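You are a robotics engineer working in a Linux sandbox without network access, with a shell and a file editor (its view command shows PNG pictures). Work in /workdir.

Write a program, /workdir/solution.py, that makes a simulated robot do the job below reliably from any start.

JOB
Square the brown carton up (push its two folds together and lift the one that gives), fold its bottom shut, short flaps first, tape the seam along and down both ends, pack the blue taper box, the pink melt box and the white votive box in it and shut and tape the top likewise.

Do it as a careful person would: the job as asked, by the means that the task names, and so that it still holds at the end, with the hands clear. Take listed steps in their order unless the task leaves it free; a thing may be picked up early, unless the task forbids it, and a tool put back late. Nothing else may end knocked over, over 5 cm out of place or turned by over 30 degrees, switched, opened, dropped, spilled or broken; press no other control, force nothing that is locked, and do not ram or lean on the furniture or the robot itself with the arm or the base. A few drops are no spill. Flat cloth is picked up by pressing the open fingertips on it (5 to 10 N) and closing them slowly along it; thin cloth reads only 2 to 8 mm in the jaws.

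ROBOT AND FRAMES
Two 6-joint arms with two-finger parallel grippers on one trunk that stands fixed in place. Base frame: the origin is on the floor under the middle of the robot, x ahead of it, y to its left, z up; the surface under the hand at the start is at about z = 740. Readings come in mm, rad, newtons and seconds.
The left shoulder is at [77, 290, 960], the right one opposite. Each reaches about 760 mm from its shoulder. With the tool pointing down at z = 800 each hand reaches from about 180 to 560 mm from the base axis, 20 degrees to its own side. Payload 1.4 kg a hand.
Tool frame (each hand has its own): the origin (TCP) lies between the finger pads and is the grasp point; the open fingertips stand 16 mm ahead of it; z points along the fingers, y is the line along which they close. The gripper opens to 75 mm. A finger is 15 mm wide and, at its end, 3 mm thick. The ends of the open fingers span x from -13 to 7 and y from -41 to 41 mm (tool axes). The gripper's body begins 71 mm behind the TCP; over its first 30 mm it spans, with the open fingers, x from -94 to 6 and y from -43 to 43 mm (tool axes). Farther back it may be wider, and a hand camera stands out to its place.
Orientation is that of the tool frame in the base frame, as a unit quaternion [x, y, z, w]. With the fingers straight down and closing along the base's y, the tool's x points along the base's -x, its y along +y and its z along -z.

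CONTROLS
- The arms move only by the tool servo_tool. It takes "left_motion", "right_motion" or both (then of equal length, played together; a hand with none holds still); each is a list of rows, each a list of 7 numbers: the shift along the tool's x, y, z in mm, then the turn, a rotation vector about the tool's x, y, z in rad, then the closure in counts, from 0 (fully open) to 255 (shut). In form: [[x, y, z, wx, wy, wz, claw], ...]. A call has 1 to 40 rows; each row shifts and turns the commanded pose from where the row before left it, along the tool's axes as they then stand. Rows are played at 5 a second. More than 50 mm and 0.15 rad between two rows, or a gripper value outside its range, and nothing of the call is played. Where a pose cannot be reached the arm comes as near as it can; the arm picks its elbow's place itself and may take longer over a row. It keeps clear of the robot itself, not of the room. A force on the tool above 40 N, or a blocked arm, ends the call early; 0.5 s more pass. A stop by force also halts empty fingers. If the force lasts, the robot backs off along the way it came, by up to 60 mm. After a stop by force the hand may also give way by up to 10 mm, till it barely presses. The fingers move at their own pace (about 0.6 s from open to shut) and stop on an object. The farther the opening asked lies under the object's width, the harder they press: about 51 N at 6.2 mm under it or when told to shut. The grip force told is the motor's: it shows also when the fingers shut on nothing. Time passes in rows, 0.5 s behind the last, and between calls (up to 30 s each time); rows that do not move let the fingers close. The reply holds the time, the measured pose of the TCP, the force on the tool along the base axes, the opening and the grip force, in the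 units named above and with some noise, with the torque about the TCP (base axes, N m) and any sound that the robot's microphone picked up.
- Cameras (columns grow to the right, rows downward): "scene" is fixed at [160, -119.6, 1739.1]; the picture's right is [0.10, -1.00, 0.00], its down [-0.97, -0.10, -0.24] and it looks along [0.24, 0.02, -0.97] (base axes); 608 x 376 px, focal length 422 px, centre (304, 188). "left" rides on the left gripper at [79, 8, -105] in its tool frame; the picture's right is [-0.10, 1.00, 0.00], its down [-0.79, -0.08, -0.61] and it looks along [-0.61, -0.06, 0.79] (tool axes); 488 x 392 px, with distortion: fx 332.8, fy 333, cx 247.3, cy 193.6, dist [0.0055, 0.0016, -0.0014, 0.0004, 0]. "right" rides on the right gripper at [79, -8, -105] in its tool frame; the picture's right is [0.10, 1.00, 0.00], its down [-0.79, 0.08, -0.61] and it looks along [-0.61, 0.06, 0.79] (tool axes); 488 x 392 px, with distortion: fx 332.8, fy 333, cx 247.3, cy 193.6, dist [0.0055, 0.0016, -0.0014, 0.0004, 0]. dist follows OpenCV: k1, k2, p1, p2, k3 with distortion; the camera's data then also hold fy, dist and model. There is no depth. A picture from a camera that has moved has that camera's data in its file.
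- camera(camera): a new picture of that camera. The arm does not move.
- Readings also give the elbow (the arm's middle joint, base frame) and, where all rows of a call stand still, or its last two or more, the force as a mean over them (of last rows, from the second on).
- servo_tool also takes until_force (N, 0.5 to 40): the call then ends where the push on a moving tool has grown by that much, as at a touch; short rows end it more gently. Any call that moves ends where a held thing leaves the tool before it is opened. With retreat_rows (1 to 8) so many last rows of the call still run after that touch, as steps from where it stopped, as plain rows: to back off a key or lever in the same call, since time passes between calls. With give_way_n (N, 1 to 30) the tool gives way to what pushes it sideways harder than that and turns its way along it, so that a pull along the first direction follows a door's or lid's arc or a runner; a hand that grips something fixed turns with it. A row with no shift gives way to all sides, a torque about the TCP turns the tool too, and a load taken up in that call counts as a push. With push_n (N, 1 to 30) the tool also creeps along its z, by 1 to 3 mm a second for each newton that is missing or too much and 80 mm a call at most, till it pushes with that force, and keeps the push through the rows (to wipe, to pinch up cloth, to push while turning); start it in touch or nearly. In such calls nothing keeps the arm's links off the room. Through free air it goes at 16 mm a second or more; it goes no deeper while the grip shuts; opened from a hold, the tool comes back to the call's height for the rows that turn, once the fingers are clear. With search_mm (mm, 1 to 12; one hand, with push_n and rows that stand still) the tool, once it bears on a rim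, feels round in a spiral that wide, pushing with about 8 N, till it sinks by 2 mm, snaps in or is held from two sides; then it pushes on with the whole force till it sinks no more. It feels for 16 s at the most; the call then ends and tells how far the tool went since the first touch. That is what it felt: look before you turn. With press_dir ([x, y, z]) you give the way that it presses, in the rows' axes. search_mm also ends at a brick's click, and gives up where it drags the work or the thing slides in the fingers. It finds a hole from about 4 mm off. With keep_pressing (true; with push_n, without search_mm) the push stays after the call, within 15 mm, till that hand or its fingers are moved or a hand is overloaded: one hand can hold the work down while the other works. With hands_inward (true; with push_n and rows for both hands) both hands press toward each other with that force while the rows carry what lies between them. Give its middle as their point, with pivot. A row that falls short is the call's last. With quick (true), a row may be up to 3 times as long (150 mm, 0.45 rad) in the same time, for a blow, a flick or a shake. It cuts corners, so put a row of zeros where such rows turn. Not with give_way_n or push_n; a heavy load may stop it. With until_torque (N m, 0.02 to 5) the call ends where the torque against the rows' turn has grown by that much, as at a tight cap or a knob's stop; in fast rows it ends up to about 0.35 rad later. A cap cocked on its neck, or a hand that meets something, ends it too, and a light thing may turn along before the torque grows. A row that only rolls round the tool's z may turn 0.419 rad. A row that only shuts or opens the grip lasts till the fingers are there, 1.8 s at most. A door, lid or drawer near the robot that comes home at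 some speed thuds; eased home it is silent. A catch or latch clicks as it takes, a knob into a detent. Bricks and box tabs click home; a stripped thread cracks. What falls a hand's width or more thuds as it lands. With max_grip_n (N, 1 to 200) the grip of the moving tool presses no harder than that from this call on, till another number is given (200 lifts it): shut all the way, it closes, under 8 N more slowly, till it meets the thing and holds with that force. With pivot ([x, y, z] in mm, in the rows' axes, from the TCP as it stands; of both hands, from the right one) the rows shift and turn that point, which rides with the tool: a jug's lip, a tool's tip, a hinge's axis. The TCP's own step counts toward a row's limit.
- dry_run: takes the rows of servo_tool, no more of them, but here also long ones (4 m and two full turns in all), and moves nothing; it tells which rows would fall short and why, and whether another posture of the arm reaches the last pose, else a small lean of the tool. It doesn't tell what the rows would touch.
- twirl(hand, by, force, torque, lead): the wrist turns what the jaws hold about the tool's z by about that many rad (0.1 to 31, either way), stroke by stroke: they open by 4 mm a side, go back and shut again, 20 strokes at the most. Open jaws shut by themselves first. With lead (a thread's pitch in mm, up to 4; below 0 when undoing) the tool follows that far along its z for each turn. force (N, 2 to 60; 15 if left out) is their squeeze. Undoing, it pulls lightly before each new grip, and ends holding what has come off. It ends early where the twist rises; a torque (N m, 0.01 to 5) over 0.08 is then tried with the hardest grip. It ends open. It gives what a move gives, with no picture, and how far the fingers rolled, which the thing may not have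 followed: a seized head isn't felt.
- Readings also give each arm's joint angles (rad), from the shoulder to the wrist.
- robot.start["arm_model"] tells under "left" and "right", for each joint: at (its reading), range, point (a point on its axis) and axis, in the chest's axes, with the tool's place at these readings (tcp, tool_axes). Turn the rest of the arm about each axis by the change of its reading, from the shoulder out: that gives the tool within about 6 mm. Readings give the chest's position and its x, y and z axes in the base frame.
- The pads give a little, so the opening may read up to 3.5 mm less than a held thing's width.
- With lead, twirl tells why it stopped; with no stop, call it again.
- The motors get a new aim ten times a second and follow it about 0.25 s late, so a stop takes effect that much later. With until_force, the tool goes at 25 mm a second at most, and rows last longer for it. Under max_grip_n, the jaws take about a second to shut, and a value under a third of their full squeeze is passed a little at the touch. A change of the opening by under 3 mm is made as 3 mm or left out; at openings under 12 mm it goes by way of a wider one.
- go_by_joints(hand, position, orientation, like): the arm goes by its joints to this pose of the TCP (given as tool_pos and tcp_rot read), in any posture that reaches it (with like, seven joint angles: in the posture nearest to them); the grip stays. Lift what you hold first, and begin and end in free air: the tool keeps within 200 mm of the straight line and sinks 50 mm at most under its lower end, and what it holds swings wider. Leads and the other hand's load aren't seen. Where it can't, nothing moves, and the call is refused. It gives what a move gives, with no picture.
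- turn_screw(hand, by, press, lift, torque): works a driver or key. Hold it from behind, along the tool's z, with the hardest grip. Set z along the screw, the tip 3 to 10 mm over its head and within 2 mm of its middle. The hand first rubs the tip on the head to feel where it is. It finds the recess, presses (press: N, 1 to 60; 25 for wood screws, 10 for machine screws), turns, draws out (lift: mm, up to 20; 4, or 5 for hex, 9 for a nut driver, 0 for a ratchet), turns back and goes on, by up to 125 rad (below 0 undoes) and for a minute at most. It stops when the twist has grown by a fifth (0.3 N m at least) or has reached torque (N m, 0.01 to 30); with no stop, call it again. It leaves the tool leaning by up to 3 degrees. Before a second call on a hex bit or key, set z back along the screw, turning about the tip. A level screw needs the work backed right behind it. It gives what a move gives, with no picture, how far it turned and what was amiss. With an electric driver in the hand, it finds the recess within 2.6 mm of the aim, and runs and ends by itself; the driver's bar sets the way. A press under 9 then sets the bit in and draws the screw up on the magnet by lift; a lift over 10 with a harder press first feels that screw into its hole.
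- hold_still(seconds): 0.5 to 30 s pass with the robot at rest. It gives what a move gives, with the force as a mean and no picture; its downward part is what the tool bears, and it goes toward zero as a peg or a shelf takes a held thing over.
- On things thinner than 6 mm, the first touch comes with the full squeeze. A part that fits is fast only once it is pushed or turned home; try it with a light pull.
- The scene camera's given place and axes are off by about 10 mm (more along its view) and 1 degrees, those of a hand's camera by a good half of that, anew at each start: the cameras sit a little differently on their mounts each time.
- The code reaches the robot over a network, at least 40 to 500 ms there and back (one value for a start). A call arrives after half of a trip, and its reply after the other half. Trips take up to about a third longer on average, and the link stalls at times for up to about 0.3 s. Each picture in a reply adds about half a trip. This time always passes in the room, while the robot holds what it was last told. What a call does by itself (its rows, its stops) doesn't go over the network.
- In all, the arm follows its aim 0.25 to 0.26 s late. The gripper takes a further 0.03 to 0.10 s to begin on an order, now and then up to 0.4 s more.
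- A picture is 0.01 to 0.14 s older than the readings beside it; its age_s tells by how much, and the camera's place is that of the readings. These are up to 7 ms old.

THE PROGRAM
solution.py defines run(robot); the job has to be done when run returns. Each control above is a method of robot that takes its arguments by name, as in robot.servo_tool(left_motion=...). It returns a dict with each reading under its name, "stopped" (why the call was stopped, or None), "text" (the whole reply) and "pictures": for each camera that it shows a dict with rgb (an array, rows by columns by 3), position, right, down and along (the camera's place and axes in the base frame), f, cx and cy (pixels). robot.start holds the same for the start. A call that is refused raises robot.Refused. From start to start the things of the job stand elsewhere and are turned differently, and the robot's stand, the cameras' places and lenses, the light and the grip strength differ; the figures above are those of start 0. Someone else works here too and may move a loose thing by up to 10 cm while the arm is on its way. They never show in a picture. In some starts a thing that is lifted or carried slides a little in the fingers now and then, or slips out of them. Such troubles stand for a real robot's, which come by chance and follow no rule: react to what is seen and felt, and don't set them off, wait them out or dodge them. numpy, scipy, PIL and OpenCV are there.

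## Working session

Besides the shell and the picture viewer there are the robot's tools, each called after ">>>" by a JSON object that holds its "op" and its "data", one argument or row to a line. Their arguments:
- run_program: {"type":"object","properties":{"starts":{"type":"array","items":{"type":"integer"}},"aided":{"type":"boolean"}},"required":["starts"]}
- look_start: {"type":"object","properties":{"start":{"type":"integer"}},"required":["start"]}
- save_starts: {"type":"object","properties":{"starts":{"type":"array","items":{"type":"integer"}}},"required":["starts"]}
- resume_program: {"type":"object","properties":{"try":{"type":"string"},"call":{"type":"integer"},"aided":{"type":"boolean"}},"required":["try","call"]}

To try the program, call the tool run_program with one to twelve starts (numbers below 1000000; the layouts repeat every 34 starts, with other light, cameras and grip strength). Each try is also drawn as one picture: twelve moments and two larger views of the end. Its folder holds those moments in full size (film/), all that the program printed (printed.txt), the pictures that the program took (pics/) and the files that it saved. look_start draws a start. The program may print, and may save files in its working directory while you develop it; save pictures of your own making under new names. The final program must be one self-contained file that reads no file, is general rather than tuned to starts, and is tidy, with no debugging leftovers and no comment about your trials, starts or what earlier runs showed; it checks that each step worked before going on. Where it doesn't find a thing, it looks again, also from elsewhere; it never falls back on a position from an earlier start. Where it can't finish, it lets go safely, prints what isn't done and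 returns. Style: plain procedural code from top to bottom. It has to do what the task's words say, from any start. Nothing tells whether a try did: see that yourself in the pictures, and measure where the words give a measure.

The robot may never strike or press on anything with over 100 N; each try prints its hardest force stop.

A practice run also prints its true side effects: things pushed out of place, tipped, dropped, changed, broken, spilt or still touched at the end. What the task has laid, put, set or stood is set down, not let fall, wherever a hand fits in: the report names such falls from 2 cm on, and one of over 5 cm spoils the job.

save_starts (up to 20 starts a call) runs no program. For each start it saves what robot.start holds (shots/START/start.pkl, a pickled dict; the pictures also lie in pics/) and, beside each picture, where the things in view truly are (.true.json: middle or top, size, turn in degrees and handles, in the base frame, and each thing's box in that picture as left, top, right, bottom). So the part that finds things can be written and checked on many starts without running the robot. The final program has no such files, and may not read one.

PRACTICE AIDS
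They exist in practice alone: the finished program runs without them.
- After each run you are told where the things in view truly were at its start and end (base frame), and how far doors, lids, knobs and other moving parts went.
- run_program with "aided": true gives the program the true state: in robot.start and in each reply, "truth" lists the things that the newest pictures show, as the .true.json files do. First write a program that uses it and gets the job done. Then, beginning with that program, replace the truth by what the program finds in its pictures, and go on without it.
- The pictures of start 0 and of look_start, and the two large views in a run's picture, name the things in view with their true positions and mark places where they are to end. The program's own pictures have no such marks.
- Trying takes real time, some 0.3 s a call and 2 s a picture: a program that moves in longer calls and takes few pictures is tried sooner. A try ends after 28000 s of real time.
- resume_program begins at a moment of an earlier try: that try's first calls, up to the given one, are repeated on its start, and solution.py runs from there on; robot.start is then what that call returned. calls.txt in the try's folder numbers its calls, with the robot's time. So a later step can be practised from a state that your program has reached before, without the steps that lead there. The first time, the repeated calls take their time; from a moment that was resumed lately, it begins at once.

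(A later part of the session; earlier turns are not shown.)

```bash
cd /workdir; cat src/a_motion.py
```

```text
"""Squares up a carton, tapes its bottom, packs three boxes into it and tapes its top.

Lengths are in mm, angles in degrees (joint readings in rad) and forces in newtons.
"""
import math
from contextlib import suppress
from functools import partial
from itertools import product

import cv2
import numpy as np
from scipy.optimize import least_squares
from scipy.spatial.transform import Rotation

HANDS = ('left', 'right')
X, Y, Z = np.eye(3)
TABLE = 740.0

LINK = {}   # the robot, its newest readings and what it has heard
ARM = {}    # for each hand: its kinematic model
HAND = {}   # for each hand: what it was last told and what it holds
ROOM = {}   # what has been found in the room


class Trouble(Exception):
    """A step did not work."""


def check(good, complaint):
    if not good:
        raise Trouble(complaint)


# ---------------------------------------------------------------- geometry

def vec(*values):
    return np.array(values, float)


def cos(degrees):
    return math.cos(math.radians(degrees))


def sin(degrees):
    return math.sin(math.radians(degrees))


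def norm(v):
    return float(np.linalg.norm(v))


def unit(v):
    return np.asarray(v, float) / norm(v)


def level(point):
    """The place on the table under a point."""
    return vec(point[0], point[1], TABLE)


def heading(degrees):
    return vec(cos(degrees), sin(degrees), 0)


def bearing(v):
    return math.degrees(math.atan2(v[1], v[0]))


def wrap(degrees, period=360):
    return (degrees + period / 2) % period - period / 2


def frame(z, x):
    """Axes with the given z, and with x as near the given one as it can be."""
    z = unit(z)
    x = unit(x - z * (x @ z))
    return np.column_stack([x, np.cross(z, x), z])


def matrix(turn):
    return cv2.Rodrigues(np.asarray(turn, float))[0]


def rotvec(R):
    return Rotation.from_matrix(R).as_rotvec()


def about(axis, degrees):
    return matrix(unit(axis) * math.radians(degrees))


def between(a, b, share):
    return a[0] + (b[0] - a[0]) * share, a[1] @ matrix(rotvec(a[1].T @ b[1]) * share)


def steps(a, b, shift, turn):
    """How many steps of at most this shift and turn (rad) lead from one pose to another."""
    return max(1, math.ceil(max(norm(a[0] - b[0]) / shift, norm(rotvec(a[1].T @ b[1])) / turn) - 1e-6))


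# ---------------------------------------------------------------- kinematics

JOINTS = [0, 1, 3, 4, 5, 6]
TCP = np.zeros(3)                                         # the grasp point, tool frame
TIP = vec(-3, 0, 16)                                      # middle of the fingertips, tool frame
STIFFNESS = vec(80, 80, 80, 10, 10, 10)                   # of the joints, N m / rad
FRICTION = vec(0.58, 0.78, 0.64, 0.22, 0.19, 0.16)        # of unloaded joints, N m
BINDING = vec(0.16, 0.16, 0.16, 0.03, 0.03, 0.03)         # share of a joint's load that adds to its friction
SAG = 0.04                                                # share of the arm's weight that the motors leave unborne
EXACT = np.zeros(15)   # an arm's errors: of its six joints, of its base's place, of its camera's place and turn


def load_arms(start):
    chest = vec(*start['chest position'])
    for hand in HANDS:
        model = start['arm_model'][hand]
        ARM[hand] = dict(at=np.array(model['at'])[JOINTS], range=np.array(model['range'])[JOINTS],
                         points=np.array(model['point'])[JOINTS] + chest,
                         axes=np.array([unit(a) for a in np.array(model['axis'])[JOINTS]]),
                         p=vec(*model['tcp']) + chest, R=np.array(model['tool_axes']).T, errors=EXACT)
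        HAND[hand] = dict(claw=0, load=None, held=[])
        anchor(hand)


def forward(hand, q, errors=None):
    """Tool position, tool axes, joint points and joint axes where the joints read q."""
    arm = ARM[hand]
    errors = arm['errors'] if errors is None else errors
    R, shift, points, axes = np.eye(3), errors[6:9], [], []
    for point, axis, angle in zip(arm['points'], arm['axes'], q + np.radians(errors[:6]) - arm['at']):
        points.append(R @ point + shift)
        axes.append(R @ axis)
        R = R @ matrix(axis * angle)
        shift = points[-1] - R @ point
    return R @ arm['p'] + shift, R @ arm['R'], np.array(points), np.array(axes)


def inverse(hand, p, R, q, rounds=40):
    """Joint angles near q that reach a pose, and by how much they miss it."""
    low, high = ARM[hand]['range'].T
    for _ in range(rounds):
        now, axes_now, points, axes = forward(hand, q)
        miss = np.r_[p - now, 200 * rotvec(R @ axes_now.T)]
        if norm(miss) < 0.1:
            break
        slope = np.vstack([np.cross(axes, now - points).T, 200 * axes.T])
        change = np.linalg.solve(slope.T @ slope + 30 * np.eye(6), slope.T @ miss)
        q = np.clip(q + change * min(1, 0.4 / np.abs(change).max()), low + 0.02, high - 0.02)
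    return q, norm(miss)


def shoulder(hand):
    return ARM[hand]['points'][0]


def facing(hand, p, roll=0.0):
    """Joint angles with the arm turned toward a point and the hand pointing down."""
    turn = math.radians(bearing(p - shoulder(hand))) * ARM[hand]['axes'][0][2]
    return vec(turn, 0.4, 1.4, 1.0, math.pi / 2, roll)


def best_posture(hand, point, R, on, weights, margin):
    """Joint angles, clear of their limits, that bring the tool's point `on` to `point` in axes near R."""
    low, high = ARM[hand]['range'].T
    low, high = low + np.radians(margin + vec(0, 0, 14, 0, 0, 0)), high - math.radians(margin)
    weigh = 40 * np.diag(weights) @ R.T

    def miss(q):
        p, axes = forward(hand, q)[:2]
        return np.r_[p + axes @ on - point, weigh @ rotvec(axes @ R.T)]

    def slope(q):
        p, tool_axes, points, axes = forward(hand, q)
        return np.vstack([np.cross(axes, p + tool_axes @ on - points).T, weigh @ axes.T])

    return least_squares(miss, facing(hand, point), slope, (low, high), xtol=1e-3, ftol=1e-4, max_nfev=60).x


def nearest(hand, point, R, on=TIP, weights=(1, 1, 1), margin=8):
    """The axes nearest to R in which the arm brings the tool's point `on` to `point`."""
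    return forward(hand, best_posture(hand, point, R, on, weights, margin))[1]


def posture(hand, p, R):
    """Joint angles that reach a pose, or None."""
    for roll in (0, -1.5, 1.5, None):
        start = best_posture(hand, p, R, TCP, (3, 3, 3), 2) if roll is None else facing(hand, p, roll)
        q, miss = inverse(hand, p, R, start, 30)
        if miss < 3:
            return q
    return None


# ---------------------------------------------------------------- motion

def call(control, **arguments):
    reply = getattr(LINK['robot'], control)(**arguments)
    if 'left_tool_pos' in reply:
        LINK['now'] = reply
    LINK['heard'] += str(reply.get('heard', ''))
    return reply


def joints(hand):
    return np.array(LINK['now'][hand + '_joint angles'])[JOINTS]


def reading(hand):
    now = LINK['now']
    return joints(hand), vec(*now[hand + '_tool_pos']), Rotation.from_quat(now[hand + '_tcp_rot']).as_matrix()


def corrected(hand, q, p, R, errors=None):
    """Where the tool truly is at these readings."""
    read, true = forward(hand, q, EXACT), forward(hand, q, errors)
    return p + true[0] - read[0], true[1] @ read[1].T @ R


def pose(hand):
    return corrected(hand, *reading(hand))


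def place(hand, on=TIP):
    p, R = pose(hand)
    return p + R @ on


def opening(hand):
    return LINK['now'][hand + '_gripper_width']


def claw(gap):
    return round(255 * (1 - gap / 75))


def way(point, R, force=None, gap=None, on=TIP):
    """A waypoint: the tool's point `on` lies at `point` and pushes with `force`, the jaws `gap` apart."""
    return point - R @ on, R, None if gap is None else claw(gap), None if force is None else (force, on)


def leads(hand, q, push):
    """How far the soft joints have to be led to bear their load and to push, and how much farther to move."""
    p, R, points, axes = forward(hand, q)
    weight, torque = np.zeros(6), np.zeros(6)
    for last, middle, force in ((2, points[1:3].mean(axis=0), 13), (3, points[2:4].mean(axis=0), 10),
                                (6, p + R @ vec(-35, 0, -140), 15)):
        weight[:last] += np.cross(axes, middle - points)[:last, 2] * force / 1000
    for burden in (HAND[hand]['load'], push):
        if burden is not None:
            torque += np.cross(axes, p + R @ burden[1] - points) @ burden[0] / 1000
    return (torque + SAG * weight) / STIFFNESS, (FRICTION + BINDING * np.abs(weight + torque)) / STIFFNESS


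def anchor(hand):
    """Makes the pose that the arm reads its commanded pose, from which all later rows count."""
    q, p, R = reading(hand)
    with suppress(LINK['robot'].Refused):
        call('go_by_joints', hand=hand, position=p.tolist(), orientation=Rotation.from_matrix(R).as_quat().tolist(),
             like=LINK['now'][hand + '_joint angles'])
    HAND[hand].update(told=q, aim=(p, R), push=None)
    adopt(hand)


def adopt(hand, normals=(), on=TIP):
    """Lets the next move start from where the hand has got to, so that it makes up what is missing.

    Along the normals of what the point `on` presses against, the goal stays, and so does the force.
    """
    state = HAND[hand]
    p, R = pose(hand)
    for normal in normals:
        p = p + normal * (normal @ (state['goal'][0] + state['goal'][1] @ on - p - R @ on))
    q = inverse(hand, p, R, joints(hand))[0]
    lead, friction = leads(hand, q, state['push'])
    trail = np.clip((state['told'] - q - lead) / friction, -1, 1)
    state.update(goal=(p, R), q=q, trail=trail, extra=state['told'] - q - lead - friction * trail)


def blend(a, b, share):
    if a is None and b is None:
        return None
    a, b = a or (0 * b[0], b[1]), b or (0 * a[0], a[1])
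    return a[0] + (b[0] - a[0]) * share, a[1] + (b[1] - a[1]) * share


def advance(hand, last, goal, **changes):
    """The state in which the hand is at a goal near the last one."""
    q, miss = inverse(hand, *goal, last['q'])
    check(miss < 20, 'a pose is out of reach')
    state = dict(last, goal=goal, q=q, trail=np.clip(last['trail'] + (q - last['q']) / 0.002, -1, 1), **changes)
    lead, friction = leads(hand, q, state['push'])
    low, high = ARM[hand]['range'].T
    told = np.clip(q + lead + friction * state['trail'] + state['extra'], low + 0.005, high - 0.005)
    return dict(state, told=told, aim=forward(hand, told, EXACT)[:2])


def plan(ways, shift, turn, swing, free):
    """The states that the hands pass through, one for each row."""
    states = {hand: [dict(HAND[hand])] for hand in ways}
    for index in range(len(next(iter(ways.values())))):
        starts = {hand: states[hand][-1] for hand in ways}
        ends = {hand: (*ways[hand][index], None, None)[:4] for hand in ways}
        count = max(steps(starts[hand]['goal'], ends[hand], shift, turn) for hand in ways)
        if swing:
            arcs = {hand: posture(hand, *ends[hand][:2]) for hand in ways}
            check(all(q is not None for q in arcs.values()), 'a pose is out of reach')
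            count = max(count, *(int(np.abs(arcs[hand] - starts[hand]['q']).max() / (1.3 * turn)) for hand in ways))
        for share in np.arange(1, count + 1) / count:
            news = {}
            for hand in ways:
                start, (_, _, jaws, push) = starts[hand], ends[hand]
                if swing:
                    goal = forward(hand, start['q'] + (arcs[hand] - start['q']) * share)[:2]
                else:
                    goal = between(start['goal'], ends[hand], share)
                news[hand] = advance(hand, states[hand][-1], goal, push=blend(start['push'], push, share),
                                     extra=start['extra'] * (1 - share * free), claw=start['claw'] if jaws is None else jaws)
            parts = max(steps(states[hand][-1]['aim'], news[hand]['aim'], 48, 0.145) for hand in ways)
            for hand, new in news.items():
                aim = states[hand][-1]['aim']
                states[hand] += [dict(new, aim=between(aim, new['aim'], (k + 1) / parts)) for k in range(parts)]
    return states


def row(a, b, jaws):
    return [*(a[1].T @ (b[0] - a[0])).tolist(), *rotvec(a[1].T @ b[1]).tolist(), jaws]


def servo(**arguments):
    reply = call('servo_tool', **arguments)
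    if reply['stopped'] or 'out of reach' in reply['text']:
        for hand in HANDS:
            anchor(hand)
        raise Trouble(reply['stopped'] or 'a move fell short')


def play(ways, shift=30, turn=0.11, rest=1, swing=False, free=False, **options):
    """Plays each hand's waypoints, in straight lines or (swing) by the joints, and rests for some rows."""
    states = plan(ways, shift, turn, swing, free)
    for hand in ways:
        states[hand] += states[hand][-1:] * rest
    for first in range(0, len(states[hand]) - 1, 40):
        rows = {}
        for hand in ways:
            part = states[hand][first:first + 41]
            rows[hand + '_motion'] = [row(a['aim'], b['aim'], b['claw']) for a, b in zip(part, part[1:])]
            HAND[hand] = dict(part[-1])
        servo(**rows, **options)


def press_on(ways, **options):
    """Like play, but from where the hands are: what holds them up meets more force with every call."""
    for hand in ways:
        adopt(hand)
    play(ways, **options)


def move(ways, **options):
    """Like play, but through free air: it drops the force that was built up before."""
    press_on(ways, free=True, **options)


def grip(hand, gap, force=200):
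    """Works the jaws in place and gives their opening."""
    HAND[hand]['claw'] = claw(gap)
    servo(**{hand + '_motion': [[0] * 6 + [claw(gap)]] * 3}, max_grip_n=force)
    return opening(hand)


def let_go(hand, gap):
    HAND[hand].update(load=None, held=[])
    grip(hand, gap)


def lift_off(hand, rise):
    """Raises the hand straight up."""
    point, R = place(hand), pose(hand)[1]
    move({hand: [way(point + Z * up, nearest(hand, point + Z * up, R)) for up in (rise / 3, rise * 2 / 3, rise)]})


# ---------------------------------------------------------------- ways through free air

FINGER = [(-3, 0, 8, 10), (-15, 3, -20, 22), (-15, 12, -55, 25), (-50, 12, -60, 25), (-80, 15, -62, 20)]
PALM = [(-44, 0, -110, 45), (-44, 0, -170, 45), (40, 0, -120, 12), (93, 0, -118, 22)]


def balls(hand, q, gap=None):
    """Middles and radii of balls that fill the hand, what it holds and the arm."""
    p, R, points, _ = forward(hand, q)
    half = (75 * (1 - HAND[hand]['claw'] / 255) if gap is None else gap) / 2
    fingers = [(x, side * (half + y), z, r) for side in (-1, 1) for x, y, z, r in FINGER]
    tool = np.array(fingers + PALM + HAND[hand]['held'], float)
    links = [points[k] + (points[k + 1] - points[k]) * share for k in (1, 2) for share in (0.3, 0.55, 0.8, 1)]
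    return np.vstack([p + tool[:, :3] @ R.T, links, points[4]]), np.r_[tool[:, 3], [45] * 9]


def clearance(hand, q, gap=None):
    """How far the arm stays from the table, the other arm, the robot's shelf and the carton."""
    middles, radii = balls(hand, q, gap)
    other = HANDS[hand == 'left']
    others, sizes = balls(other, HAND[other]['q'])
    room = np.minimum(middles[:, 2] - TABLE, (np.linalg.norm(middles[:, None] - others, axis=2) - sizes).min(axis=1))
    for middle, along, half, top in [(vec(60, 0, 0), X, (100, 500), 870), *ROOM.get('blocks', [])]:
        offset = middles - middle
        out = np.column_stack([np.abs(offset @ along) - half[0], np.abs(offset @ np.cross(Z, along)) - half[1],
                               middles[:, 2] - top])
        room = np.minimum(room, np.linalg.norm(np.maximum(out, 0), axis=1) + np.minimum(out.max(axis=1), 0))
    return (room - radii).min()


def raised(hand, q, rise):
    """Joint angles that hold the tool higher up, turned as little as may be."""
    p, R = forward(hand, q)[:2]
    up, miss = inverse(hand, p + Z * rise, R, q, 15)
    if miss < 1 and up[2] > min(q[2], 0.6) - 0.01 and abs(up[3]) < max(1.42, abs(q[3]) + 0.01):
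        return up
    up = q.copy()
    for _ in range(12):
        now, _, points, axes = forward(hand, up)
        slope = np.cross(axes, now - points).T[:, :3]
        up[:3] += 0.7 * np.linalg.solve(slope.T @ slope + 100 * np.eye(3), slope.T @ (p + Z * rise - now))
        up[2] = max(up[2], min(q[2], 0.6))
    low, high = ARM[hand]['range'].T
    return np.clip(up, low + 0.05, high - 0.05)


def free_rises(hand, q):
    """The postures straight above q, by their rise, from the first that is clear of everything."""
    above = {rise: raised(hand, q, rise) for rise in range(0, 281, 40)}
    room = {rise: min(clearance(hand, up), 5) for rise, up in above.items()}
    return {rise: up for rise, up in above.items() if rise >= max(room, key=room.get)}


def route(hand, end):
    """Waypoints that lead up, over and down to a pose."""
    first, last = joints(hand), posture(hand, *end[:2])
    check(last is not None, 'a pose is out of reach')
    ups, downs = (free_rises(hand, q) for q in (first, last))
    spare = [clearance(hand, q) - 3 for q in (first, last)]
    low = [forward(hand, q)[0][2] - 3 for q in (first, last)]
    best = None
    for up, down in sorted(((a, b) for a in ups for b in downs), key=sum):
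        worst = 0
        for share in np.linspace(0, 1, 17):
            q = ups[up] + (downs[down] - ups[up]) * share
            need = min(25, spare[0] + 100 * share + up, spare[1] + 100 * (1 - share) + down)
            height = min(TABLE + 130, low[0] + 900 * share + up, low[1] + 900 * (1 - share) + down)
            worst = min(worst, clearance(hand, q) - need, forward(hand, q)[0][2] - height)
            if best is not None and worst <= best[0]:
                break
        if best is None or worst > best[0]:
            best = worst, [forward(hand, q)[:2] for q, rise in ((ups[up], up), (downs[down], down)) if rise]
        if worst >= 0:
            break
    return best[1] + [end]


def travel(hand, end):
    """Goes through free air to a waypoint."""
    path = route(hand, end)
    try:
        move({hand: path}, swing=True)
    except Trouble:
        check(HAND[hand]['load'] is None, 'the %s hand was held up with its load' % hand)
        park(hand)
        move({hand: route(hand, end)}, swing=True)


def park(*hands):
    """Turns the arms aside, out of the scene camera's view of the table."""
    ways = {}
    for hand in hands or HANDS:
        out = heading(90 if hand == 'left' else -100)
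        end = level(shoulder(hand)) + out * 290 + Z * 300, frame(out * sin(20) - Z * cos(20), -out)
        if norm(pose(hand)[0] - end[0]) > 40:
            ways[hand] = route(hand, end)
    count = max(map(len, ways.values()), default=0)
    if ways:
        move({hand: path + path[-1:] * (count - len(path)) for hand, path in ways.items()}, shift=45, turn=0.13, rest=0, swing=True)
```

```bash
cd /workdir; cat src/b_vision.py src/b_vision2.py src/b_vision3.py
```

```text
# ---------------------------------------------------------------- pictures

def shoot(name):
    """A new picture with its camera's data."""
    view = call('camera', camera=name)['pictures'][name]
    image = np.asarray(view['rgb'], np.float32)
    lens = np.array([[view['f'], 0, view['cx']], [0, view.get('fy', view['f']), view['cy']], [0, 0, 1]])
    if any(view.get('dist', ())):
        image = cv2.undistort(image, lens, vec(*view['dist']))
    given = vec(*view['position']), np.column_stack([view['right'], view['down'], view['along']])
    camera = dict(name=name, image=image, lens=lens, given=given, reading=reading(name) if name in HANDS else None)
    camera = placed(camera, ARM[name]['errors'] if name in HANDS else ROOM.get('scene errors', EXACT))
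    camera['tint'] = tints(camera)
    return dict(camera, shown=1 - arms_in(camera))


def placed(camera, errors):
    """The camera where it truly is, with these errors of its mount and of its arm."""
    spot, axes = camera['given']
    shift, turn = errors[-6:-3], matrix(np.radians(errors[-3:]))
    if camera['name'] not in HANDS:
        return dict(camera, place=spot + shift, axes=turn @ axes)
    q, p, R = camera['reading']
    true_p, true_R = corrected(camera['name'], q, p, R, errors)
    return dict(camera, place=true_p + true_R @ (R.T @ (spot - p) + shift), axes=true_R @ turn @ R.T @ axes)


def project(camera, points):
    rays = (np.asarray(points, float) - camera['place']) @ camera['axes'] @ camera['lens'].T
    return rays[..., :2] / np.maximum(rays[..., 2:], 1)


def overhead(camera, image, middle, half, step):
    """The camera turned to look straight down on a square about a point, with `step` mm to a pixel."""
    size, axes = int(2 * half / step) + 1, np.diag([1.0, -1.0, -1.0])
    ray = (middle - camera['place']) @ axes
    lens = np.array([[ray[2], 0, half - ray[0]], [0, ray[2], half - ray[1]], [0, 0, step]]) / step
    warp = lens @ axes @ camera['axes'] @ np.linalg.inv(camera['lens'])
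    return dict(place=camera['place'], axes=axes, lens=lens, image=cv2.warpPerspective(image, warp, (size, size)))


def outline(camera, solids):
    """A mask of what some convex solids, each given by its corners, cover in the picture."""
    mask = np.zeros(camera['image'].shape[:2], np.uint8)
    for corners in solids:
        pixels = np.clip(project(camera, corners) * 16, -1e5, 1e5).round().astype(np.int32)
        cv2.fillConvexPoly(mask, cv2.convexHull(pixels), 1, shift=4)
    return mask


def widened(mask, pixels):
    return cv2.dilate(mask, cv2.getStructuringElement(cv2.MORPH_ELLIPSE, (2 * pixels + 1,) * 2))


def tones(rgb):
    """Logarithms of brightness, of red over green and of blue over green."""
    red, green, blue = np.moveaxis(np.log(rgb + 4), -1, 0)
    return np.stack([np.log(rgb.mean(axis=-1) + 4), red - green, blue - green], axis=-1)


def tints(camera):
    """The picture's tones, counted from the table's light grey."""
    values = tones(overhead(camera, camera['image'], vec(500, 0, TABLE), 560, 8)['image']).reshape(-1, 3)
    values = values[(values[:, 0] > 4.2) & (np.abs(values[:, 1:]) < 0.2).all(axis=1)]
    grey = np.median(values, axis=0) if len(values) else vec(5, 0, 0)
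    for width in (0.08, 0.05, 0.04, 0.04):
        weights = np.exp(-(((values - grey) / (6 * width, width, width)) ** 2).sum(axis=1))
        grey = (weights @ values + 1e-6 * grey) / (weights.sum() + 1e-6)
    return (tones(camera['image']) - grey).astype(np.float32)


TINTS = dict(card=(-0.4, 0.22, -0.33), blue=(-0.55, -0.41, 0.46), pink=(0.05, 0.38, 0.11), green=(-0.65, -0.47, -0.33),
             orange=(-0.45, 0.41, -0.72), wood=(0.1, 0.14, -0.3), dark=(-1.3, 0, 0), table=(0, 0, 0))


def likeness(tint, wanted, others):
    """From 1, where the picture has one of the wanted tints, to -1, where it has one of the others."""
    def away(choices):
        return np.min([np.linalg.norm((tint - np.float32(c)) * np.float32([0.25, 1, 1]), axis=-1) for c in choices], axis=0)
    return np.clip((away(others) - away(wanted)) / 0.15, -1, 1)


def arms_in(camera):
    """A mask of what the arms hide."""
    masks = {hand: np.zeros(camera['image'].shape[:2], np.uint8) for hand in HANDS}
    for hand in HANDS:
        middles, radii = balls(hand, joints(hand), opening(hand))
        for middle, radius in zip(middles, radii):
            depth = (middle - camera['place']) @ camera['axes'][:, 2]
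            if depth > radius:
                pixel = np.clip(project(camera, middle), -1e4, 1e4).astype(int).tolist()
                cv2.circle(masks[hand], pixel, int(camera['lens'][0, 0] * (radius + 8) / depth), 1, -1)
    if camera['name'] in HANDS:
        tint = cv2.blur(camera['tint'], (3, 3))
        dark = (np.linalg.norm(tint[..., 1:], axis=-1) < 0.16) & (tint[..., 0] < -0.55)
        masks[camera['name']] &= widened(cv2.erode(np.uint8(dark), np.ones((5, 5))), 5)
    return masks['left'] | masks['right']


def whiteness(tint, spread):
    """From 1, where the picture is brighter than the table about it, to -1; print does not count."""
    grey = np.linalg.norm(tint[..., 1:], axis=-1)
    table = ((grey < 0.05) & (np.abs(tint[..., 0]) < 0.22)).astype(np.float32)
    around = cv2.blur(tint[..., 0] * table, (spread, spread)) / (cv2.blur(table, (spread, spread)) + 0.02)
    bright = cv2.morphologyEx(cv2.GaussianBlur(tint[..., 0], (3, 3), 0), cv2.MORPH_CLOSE, np.ones((spread // 60 * 2 + 3,) * 2))
    return np.clip(np.minimum((bright - around - 0.13) / 0.08, (0.19 - cv2.blur(grey, (3, 3))) / 0.05), -1, 1)


def signs(camera, colour):
    """From 1, where the picture shows this colour, over 0, where it is hidden, to -1."""
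    if colour == 'white':
        return whiteness(camera['tint'], 201 if camera['name'] in HANDS else 101) * camera['shown']
    others = [tint for name, tint in TINTS.items() if name != colour and (name != 'wood' or camera['name'] == 'scene')]
    return likeness(camera['tint'], [TINTS[colour]], others) * camera['shown']


def locate(camera, evidence, shape, guess, reach, yaws, loose=(), rim=0.0):
    """The pose (x, y, yaw and what else is loose) in which a shape covers the evidence best, and how well it does.

    It is sought within `reach` of the guess, in the given turns from it; `rim` weighs a clear margin round it.
    """
    def view(at, margin, step):
        corners = np.vstack(shape(*at))
        middle = (corners.min(axis=0) + corners.max(axis=0)) / 2
        plain = overhead(camera, evidence[:1, :1], middle, 0, 1)
        return overhead(camera, evidence, middle, np.linalg.norm(project(plain, corners), axis=1).max() + margin, step)

    def pattern(top, at, step):
        inside = outline(top, shape(*at))
        return inside * np.float32(1 + rim) - rim * widened(inside, round(12 / step)) if rim else inside

    guess = vec(*guess)
    wide, narrow, best = view(guess, reach + 16, 4), view(guess, 16, 4), (-np.inf, guess)
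    for yaw in yaws:
        at = guess + np.eye(len(guess))[2] * yaw
        scores = cv2.matchTemplate(wide['image'], np.float32(pattern(narrow, at, 4)), cv2.TM_CCORR)
        _, score, _, spot = cv2.minMaxLoc(scores)
        at[:2] += (spot + narrow['lens'][:2, 2] - wide['lens'][:2, 2]) * (4, -4)
        best = max(best, (score, at), key=lambda pair: pair[0])

    def fitness(at):
        strain = sum(((value - usual) / give) ** 2 for value, usual, give in zip(at[3:], guess[3:], loose))
        return cv2.mean(top['image'] * pattern(top, at, step))[0] * top['image'].size * step ** 2 - 100 * strain

    at = best[1]
    for step, strides in ((2, (8, 4, 2)), (0.8, (1, 0.5))):
        top = view(at, 30, step)
        score = fitness(at)
        for stride in strides:
            for _ in range(12):
                before, first = score, at
                for change in [*np.diag(vec(1, 1, 0.6, *[1] * len(loose)) * stride), None]:
                    change = at - first if change is None else change
                    for trial in (at + change, at - change):
                        if (value := fitness(trial)) > score:
                            at, score = trial, value
                            break
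                if score == before:
                    break
    inside = outline(top, shape(*at))
    margin = widened(inside, 15) - widened(inside, 4)
    return at, (cv2.mean(top['image'], inside)[0], -cv2.mean(top['image'], margin)[0], score)


# ---------------------------------------------------------------- the shapes of things

LENGTH, WIDTH, DEPTH, FLAP, BOARD = 210.0, 150.0, 101.0, 75.0, 3.5
SIZES = {'blue': (165, 48, 26), 'pink': (105, 52, 34), 'white': (125, 44, 40)}
CUBE = np.array([(a, b, c) for a in (0, 1) for b in (0, 1) for c in (0, 1)], float)


def slab(corner, *edges):
    return corner + CUBE @ np.array(edges)


def box_shape(name, x, y, yaw, low=0, base=TABLE):
    length, width, height = SIZES[name]
    along, across = heading(yaw) * length, heading(yaw + 90) * width
    return [slab(vec(x, y, base + low) - (along + across) / 2, along, across, Z * (height - low))]


def lying_shape(x, y, yaw, angle):
    """The carton on its side, opened by an angle; x and y are its middle when it is flat."""
    right, ahead = heading(yaw), heading(yaw + 90)
    fold, rise = vec(x, y, TABLE + BOARD) - right * (LENGTH + WIDTH) / 2, right * cos(angle) + Z * sin(angle)
    out, long, short = Z * cos(angle) - right * sin(angle), ahead * (DEPTH + 2 * FLAP), ahead * (DEPTH + 2 * FLAP - 2 * BOARD)
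    return [slab(fold - long / 2, right * LENGTH, long, -Z * BOARD),
            slab(fold - long / 2 + rise * WIDTH, right * LENGTH, long, Z * BOARD),
            slab(fold - short / 2, rise * WIDTH, short, out * BOARD),
            slab(fold - short / 2 + right * LENGTH, rise * WIDTH, short, -out * BOARD)]


def standing_shape(rim, x, y, yaw, shear, *bends):
    """The carton's walls and upper flaps; these are bent in by their angles: near end, far end, near side, far side."""
    along, across, solids = heading(yaw), heading(yaw + 90 + shear), []
    for bend, (out, side) in zip(bends, ((along * LENGTH, across * WIDTH), (-along * LENGTH, across * WIDTH),
                                         (across * WIDTH, along * LENGTH), (-across * WIDTH, along * LENGTH))):
        high = rim - TABLE - BOARD * (norm(side) < norm(out))
        normal, foot = unit(out - side * (side @ out) / (side @ side)), vec(x, y, TABLE) + (out - side) / 2
        solids += [slab(foot - unit(side) * 2, side + unit(side) * 4, Z * high, normal * BOARD),
                   slab(foot + Z * high + unit(side) * 3, side - unit(side) * 6, (Z * cos(bend) - normal * sin(bend)) * FLAP,
                        (normal * cos(bend) + Z * sin(bend)) * BOARD)]
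    if rim < TABLE + DEPTH + FLAP / 2:
        solids.append(slab(vec(x, y, TABLE) - (along * LENGTH + across * WIDTH) / 2, along * LENGTH, across * WIDTH, Z))
    return solids


def gun_shape(x, y, yaw):
    """The tape gun's green hub and handle; x and y are the middle of the hub."""
    along, across = heading(yaw), heading(yaw + 90)
    hub = [vec(x, y, TABLE + 56) + heading(turn) * 37 for turn in range(0, 360, 15)]
    return [np.array(hub), slab(vec(x, y, TABLE + 12) - along * 191 - across * 38, along * 130, across * 22, Z * 34)]


# ---------------------------------------------------------------- calibration

EYE, GAZE = vec(79, 0, -105), unit(vec(-0.49, 0, 0.88))   # a hand's camera, and a line just over its fingertips
APEX = vec(5, 0, 15)                                      # the end of the shut fingers as that camera sees it
ARM_SPREAD = vec(1.2, 0.8, 0.8, 3.5, 2.5, 1.3, 20, 20, 20, 3.5, 3.5, 3.5, 0.5, 0.5, 0.5)
SCENE_SPREAD = vec(7, 7, 12, 0.8, 0.8, 0.7)


def viewpoint(hand, target, distance, lean, turn):
    """A posture in which the hand's camera looks at a point, leaning by a vector and with its top toward a bearing."""
    R = frame(lean - Z, heading(turn)) @ frame(GAZE, X).T
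    return best_posture(hand, target, R, EYE + GAZE * distance, (1, 1, 1), 8)


def viewpoints(hand, target, count):
    """Free postures, as unlike each other as may be, in which the hand's camera looks at a point."""
    out, found = bearing(target - shoulder(hand)), []
    for distance, side, turn in product((300, 420, 540), range(-120, 121, 30), (-110, -40, 40, 110)):
        if distance > 500 and len(found) > 3 * count:
            break
        q = viewpoint(hand, target, distance, heading(out + side) * distance / 520, out + 180 + turn)
        p, R = forward(hand, q)[:2]
        aimed = unit(target - p - R @ EYE) @ R @ GAZE > cos(10)
        if aimed and p[0] < 540 and p[2] > TABLE + 100 and q[2] > 0.55 and q[1] > -0.5 and clearance(hand, q, 0) > 60:
            found.append(q)
    chosen = found[:1]
    while len(chosen) < min(count, len(found)):
        chosen.append(max(found, key=lambda q: min(norm((q - other) * (2, 1, 1, 1, 1.5, 0.6)) for other in chosen)))
    return sorted(chosen, key=lambda q: q[5])


def find_apex(cameras):
    """The pixel where the shut fingers end, from pictures of one hand's camera before changing backgrounds."""
    _, p, R = cameras[0]['reading']
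    u, v = project(placed(cameras[0], EXACT), p + R @ APEX).astype(int)
    bright = np.percentile([camera['image'].mean(axis=2) for camera in cameras], 70, axis=0)
    window = cv2.GaussianBlur(bright, (3, 3), 0)[v - 40:v + 50, u - 50:u + 50]
    dark = window < (np.percentile(window[-15:], 8) + np.percentile(window[:15], 20)) / 2
    labels = cv2.connectedComponents(np.uint8(dark))[1]
    rows, columns = np.nonzero(labels == np.bincount(labels[-5:][dark[-5:]], minlength=1).argmax())
    return vec(columns[rows < rows.min() + 8].mean() + u - 50, rows.min() + v - 40)


def find_edges(camera, evidence, solids, reach):
    """Points of the solids' outline, its normals there and the pixels where the evidence shows that edge cleanly."""
    covered, points, normals = outline(camera, solids), [], []
    for corners in solids:
        pixels = project(camera, corners)
        hull = cv2.convexHull(np.float32(pixels), returnPoints=False).ravel()
        for a, b in zip(hull, np.roll(hull, -1)):
            count = int(norm(corners[b] - corners[a]) / 12)
            for share in (np.arange(count) + 1) / (count + 1):
                points.append(corners[a] + (corners[b] - corners[a]) * share)
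                normals.append(unit(pixels[b] - pixels[a])[::-1] * (1, -1))
    points, normals, offsets = np.array(points), np.array(normals), np.arange(-reach, reach + 0.1, 0.5)
    lines = np.float32(project(camera, points)[:, None] + normals[:, None] * offsets[:, None])
    profiles = cv2.remap(evidence, lines, None, cv2.INTER_LINEAR)
    outer = ~cv2.remap(covered, lines, None, cv2.INTER_NEAREST)[:, len(offsets) // 2 + 4].astype(bool)
    step = np.clip(np.cumsum(profiles, axis=1).argmax(axis=1), 6, len(offsets) - 8)
    near = np.take_along_axis(profiles, step[:, None] + np.arange(-6, 8), axis=1)
    clean = outer & (near[:, :3].min(axis=1) > 0.4) & (near[:, -3:].max(axis=1) < -0.6)
    shift = offsets[step] + 0.25 + np.clip(near / 0.5, -1, 1).sum(axis=1) / 4
    return points[clean], normals[clean], (project(camera, points) + normals * shift[:, None])[clean]


def calibrate(cameras, flat):
    """Finds the errors of both arms and of all cameras from their pictures of the flat carton."""
    spread = np.r_[ARM_SPREAD, ARM_SPREAD, SCENE_SPREAD, 30, 30, 3]
    middle, solids = vec(*flat[:2], TABLE), lying_shape(*flat)
    own = {hand: [camera for camera in cameras if camera['name'] == hand] for hand in HANDS}
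    apex = {hand: find_apex(own[hand]) for hand in HANDS}
    home = {hand: posture(hand, level(shoulder(hand)) + vec(390, 0, 36), frame(-Z, -X)) for hand in HANDS}

    def errors(x, name):
        return dict(left=x[:15], right=x[15:30], scene=x[30:36])[name]

    def from_carton(x, camera):
        """The camera, moved so that it sees the carton as the errors x have it."""
        camera, back = placed(camera, errors(x, camera['name'])), about(Z, -x[38])
        return dict(camera, place=middle + back @ (camera['place'] - middle - vec(*x[36:38], 0)), axes=back @ camera['axes'])

    def gaps(x):
        return [((project(from_carton(x, camera), points) - pixels) * normals).sum(axis=1)
                for camera, (points, normals, pixels) in zip(cameras, edges)]

    def misfit(scaled, width):
        x, parts = scaled * spread, [scaled]
        parts += [np.arctan(gap / width) * width * 0.26 for gap in gaps(x)]
        for hand in HANDS:
            camera = placed(own[hand][0], errors(x, hand))
            p, R = corrected(hand, *camera['reading'], errors(x, hand))
            parts.append(np.arctan((project(camera, p + R @ APEX) - apex[hand]) / 12) * 18)
            parts.append((forward(hand, home[hand], errors(x, hand))[0] - forward(hand, home[hand], EXACT)[0]) / 4)
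        return np.concatenate(parts)

    edges, x, evidences = [], 0 * spread, [signs(camera, 'card') for camera in cameras]
    for camera, evidence in zip(cameras, evidences):
        seen = locate(camera, evidence, lying_shape, flat, 60, (-6, 0, 6), (0.5,))[0]
        points, normals, pixels = find_edges(camera, evidence, lying_shape(*seen), 14)
        edges.append(((points - vec(*seen[:2], TABLE)) @ about(Z, seen[2] - flat[2]) + middle, normals, pixels))
    for width, reach in ((12, 22), (4, 12), (2, 8), (2, 8)):
        x = least_squares(misfit, x / spread, args=(width,), max_nfev=8).x * spread
        edges = [find_edges(from_carton(x, camera), evidence, solids, reach) for camera, evidence in zip(cameras, evidences)]
    check(np.mean([np.sum(np.abs(gap) < 2.5) > 15 for gap in gaps(x)]) > 0.6, 'the pictures of the carton disagree')
    for hand in HANDS:
        ARM[hand]['errors'] = errors(x, hand)
        adopt(hand)
    ROOM['scene errors'] = errors(x, 'scene')
    DEV['x'], DEV['gaps'], DEV['apex'] = x, gaps(x), apex


# ---------------------------------------------------------------- finding things

def find_flat(camera):
    guess = (480, -100, -90, 2)
    (x, y, yaw, angle), fit = locate(camera, signs(camera, 'card'), lying_shape, guess, 300, range(-90, 90, 6), (2,), 0.5)
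    return dict(middle=vec(x, y, TABLE), yaw=yaw, open=2) if min(fit) > 0.3 else None


def find_lying(camera, flat):
    """The carton on its side, near where it lay, however far it is open."""
    evidence = signs(camera, 'card')
    fits = [locate(camera, evidence, lying_shape, (*flat['middle'][:2], flat['yaw'], angle), 110, range(-24, 25, 6), (30,), 0.5)
            for angle in (4, 40, 65, 88)]
    (x, y, yaw, angle), fit = max(fits, key=lambda found: found[1][2])
    DEV['fit'] = fit[:2]
    return dict(middle=vec(x, y, TABLE), yaw=yaw, open=abs(angle)) if min(fit) > 0.2 else None


def find_box(camera, name, near=(500, 100), reach=400):
    """A box on the table; its yaw points toward the left arm."""
    shape = partial(box_shape, name, low=39 * (name == 'white'))
    (x, y, yaw), fit = locate(camera, signs(camera, name), shape, (*near[:2], 0), reach, range(0, 180, 10), (), 0.7)
    toward = bearing(shoulder('left') - vec(x, y, 0))
    DEV['fit'] = fit[:2]
    return dict(name=name, middle=vec(x, y, TABLE), yaw=toward + wrap(yaw - toward, 180)) if min(fit) > 0.25 else None


def find_gun(camera, near=(500, -300), reach=400):
    (x, y, yaw), fit = locate(camera, signs(camera, 'green'), gun_shape, (*near[:2], 0), reach, range(0, 360, 10), (), 0.5)
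    DEV['fit'] = fit[:2]
    return dict(middle=vec(x, y, TABLE), yaw=wrap(yaw)) if min(fit) > 0.3 else None


def find_standing(camera, carton):
    """The standing carton, near where it is expected and with its flaps as they are expected."""
    guess = (*carton['middle'][:2], carton['yaw'], carton['shear'], *carton['bends'])
    loose = (carton['give'], *(2 if bend in (0, 90) else 8 for bend in carton['bends']))
    at, fit = locate(camera, signs(camera, 'card'), partial(standing_shape, carton['rim']), guess, 120, range(-30, 31, 6), loose, 0.5)
    DEV['fit'], DEV['at'] = fit[:2], at
    return dict(carton, middle=vec(*at[:2], TABLE), yaw=at[2], shear=at[3]) if min(fit) > 0.2 else None


def seek(what, find, hand, spots):
    """Looks for a thing with the scene camera, and then with a hand's camera from above some spots."""
    park()
    found = find(shoot('scene'))
    for spot in spots:
        if not found:
            out = bearing(level(spot) - shoulder(hand))
            travel(hand, forward(hand, viewpoint(hand, level(spot), 480, heading(out) * 0.35, out + 180))[:2])
            found = find(shoot(hand))
    check(found, 'the %s was not found' % what)
    return found


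def measure_table(camera, solids):
    """The table's front edge, and where other things than these solids begin on the left."""
    tint = cv2.blur(camera['tint'], (3, 3))
    bare = (np.linalg.norm(tint[..., 1:], axis=-1) < 0.06) & (tint[..., 0] > -0.45) & (tint[..., 0] < 0.2)
    known = camera['shown'] * (1 - widened(outline(camera, solids), 5))
    ground = overhead(camera, np.float32((2 * bare - 1) * known), vec(500, 0, TABLE), 480, 4)['image']
    x, y = np.meshgrid(np.arange(20, 981, 4), np.arange(480, -481, -4))
    rise = np.minimum(ground[:, 3:], -ground[:, :-3]).clip(0).sum(axis=0)
    front = x[0, np.argmax(np.convolve(rise, (1, 2, 1), 'same') * (np.abs(x[0, :-3] - 310) < 150))] + 6
    taken = cv2.morphologyEx(np.uint8(ground < -0.5), cv2.MORPH_OPEN, np.ones((7, 7))) > 0
    return front, y[taken & (x > front + 60) & (x < front + 290) & (y > 0)].min(initial=480)
```

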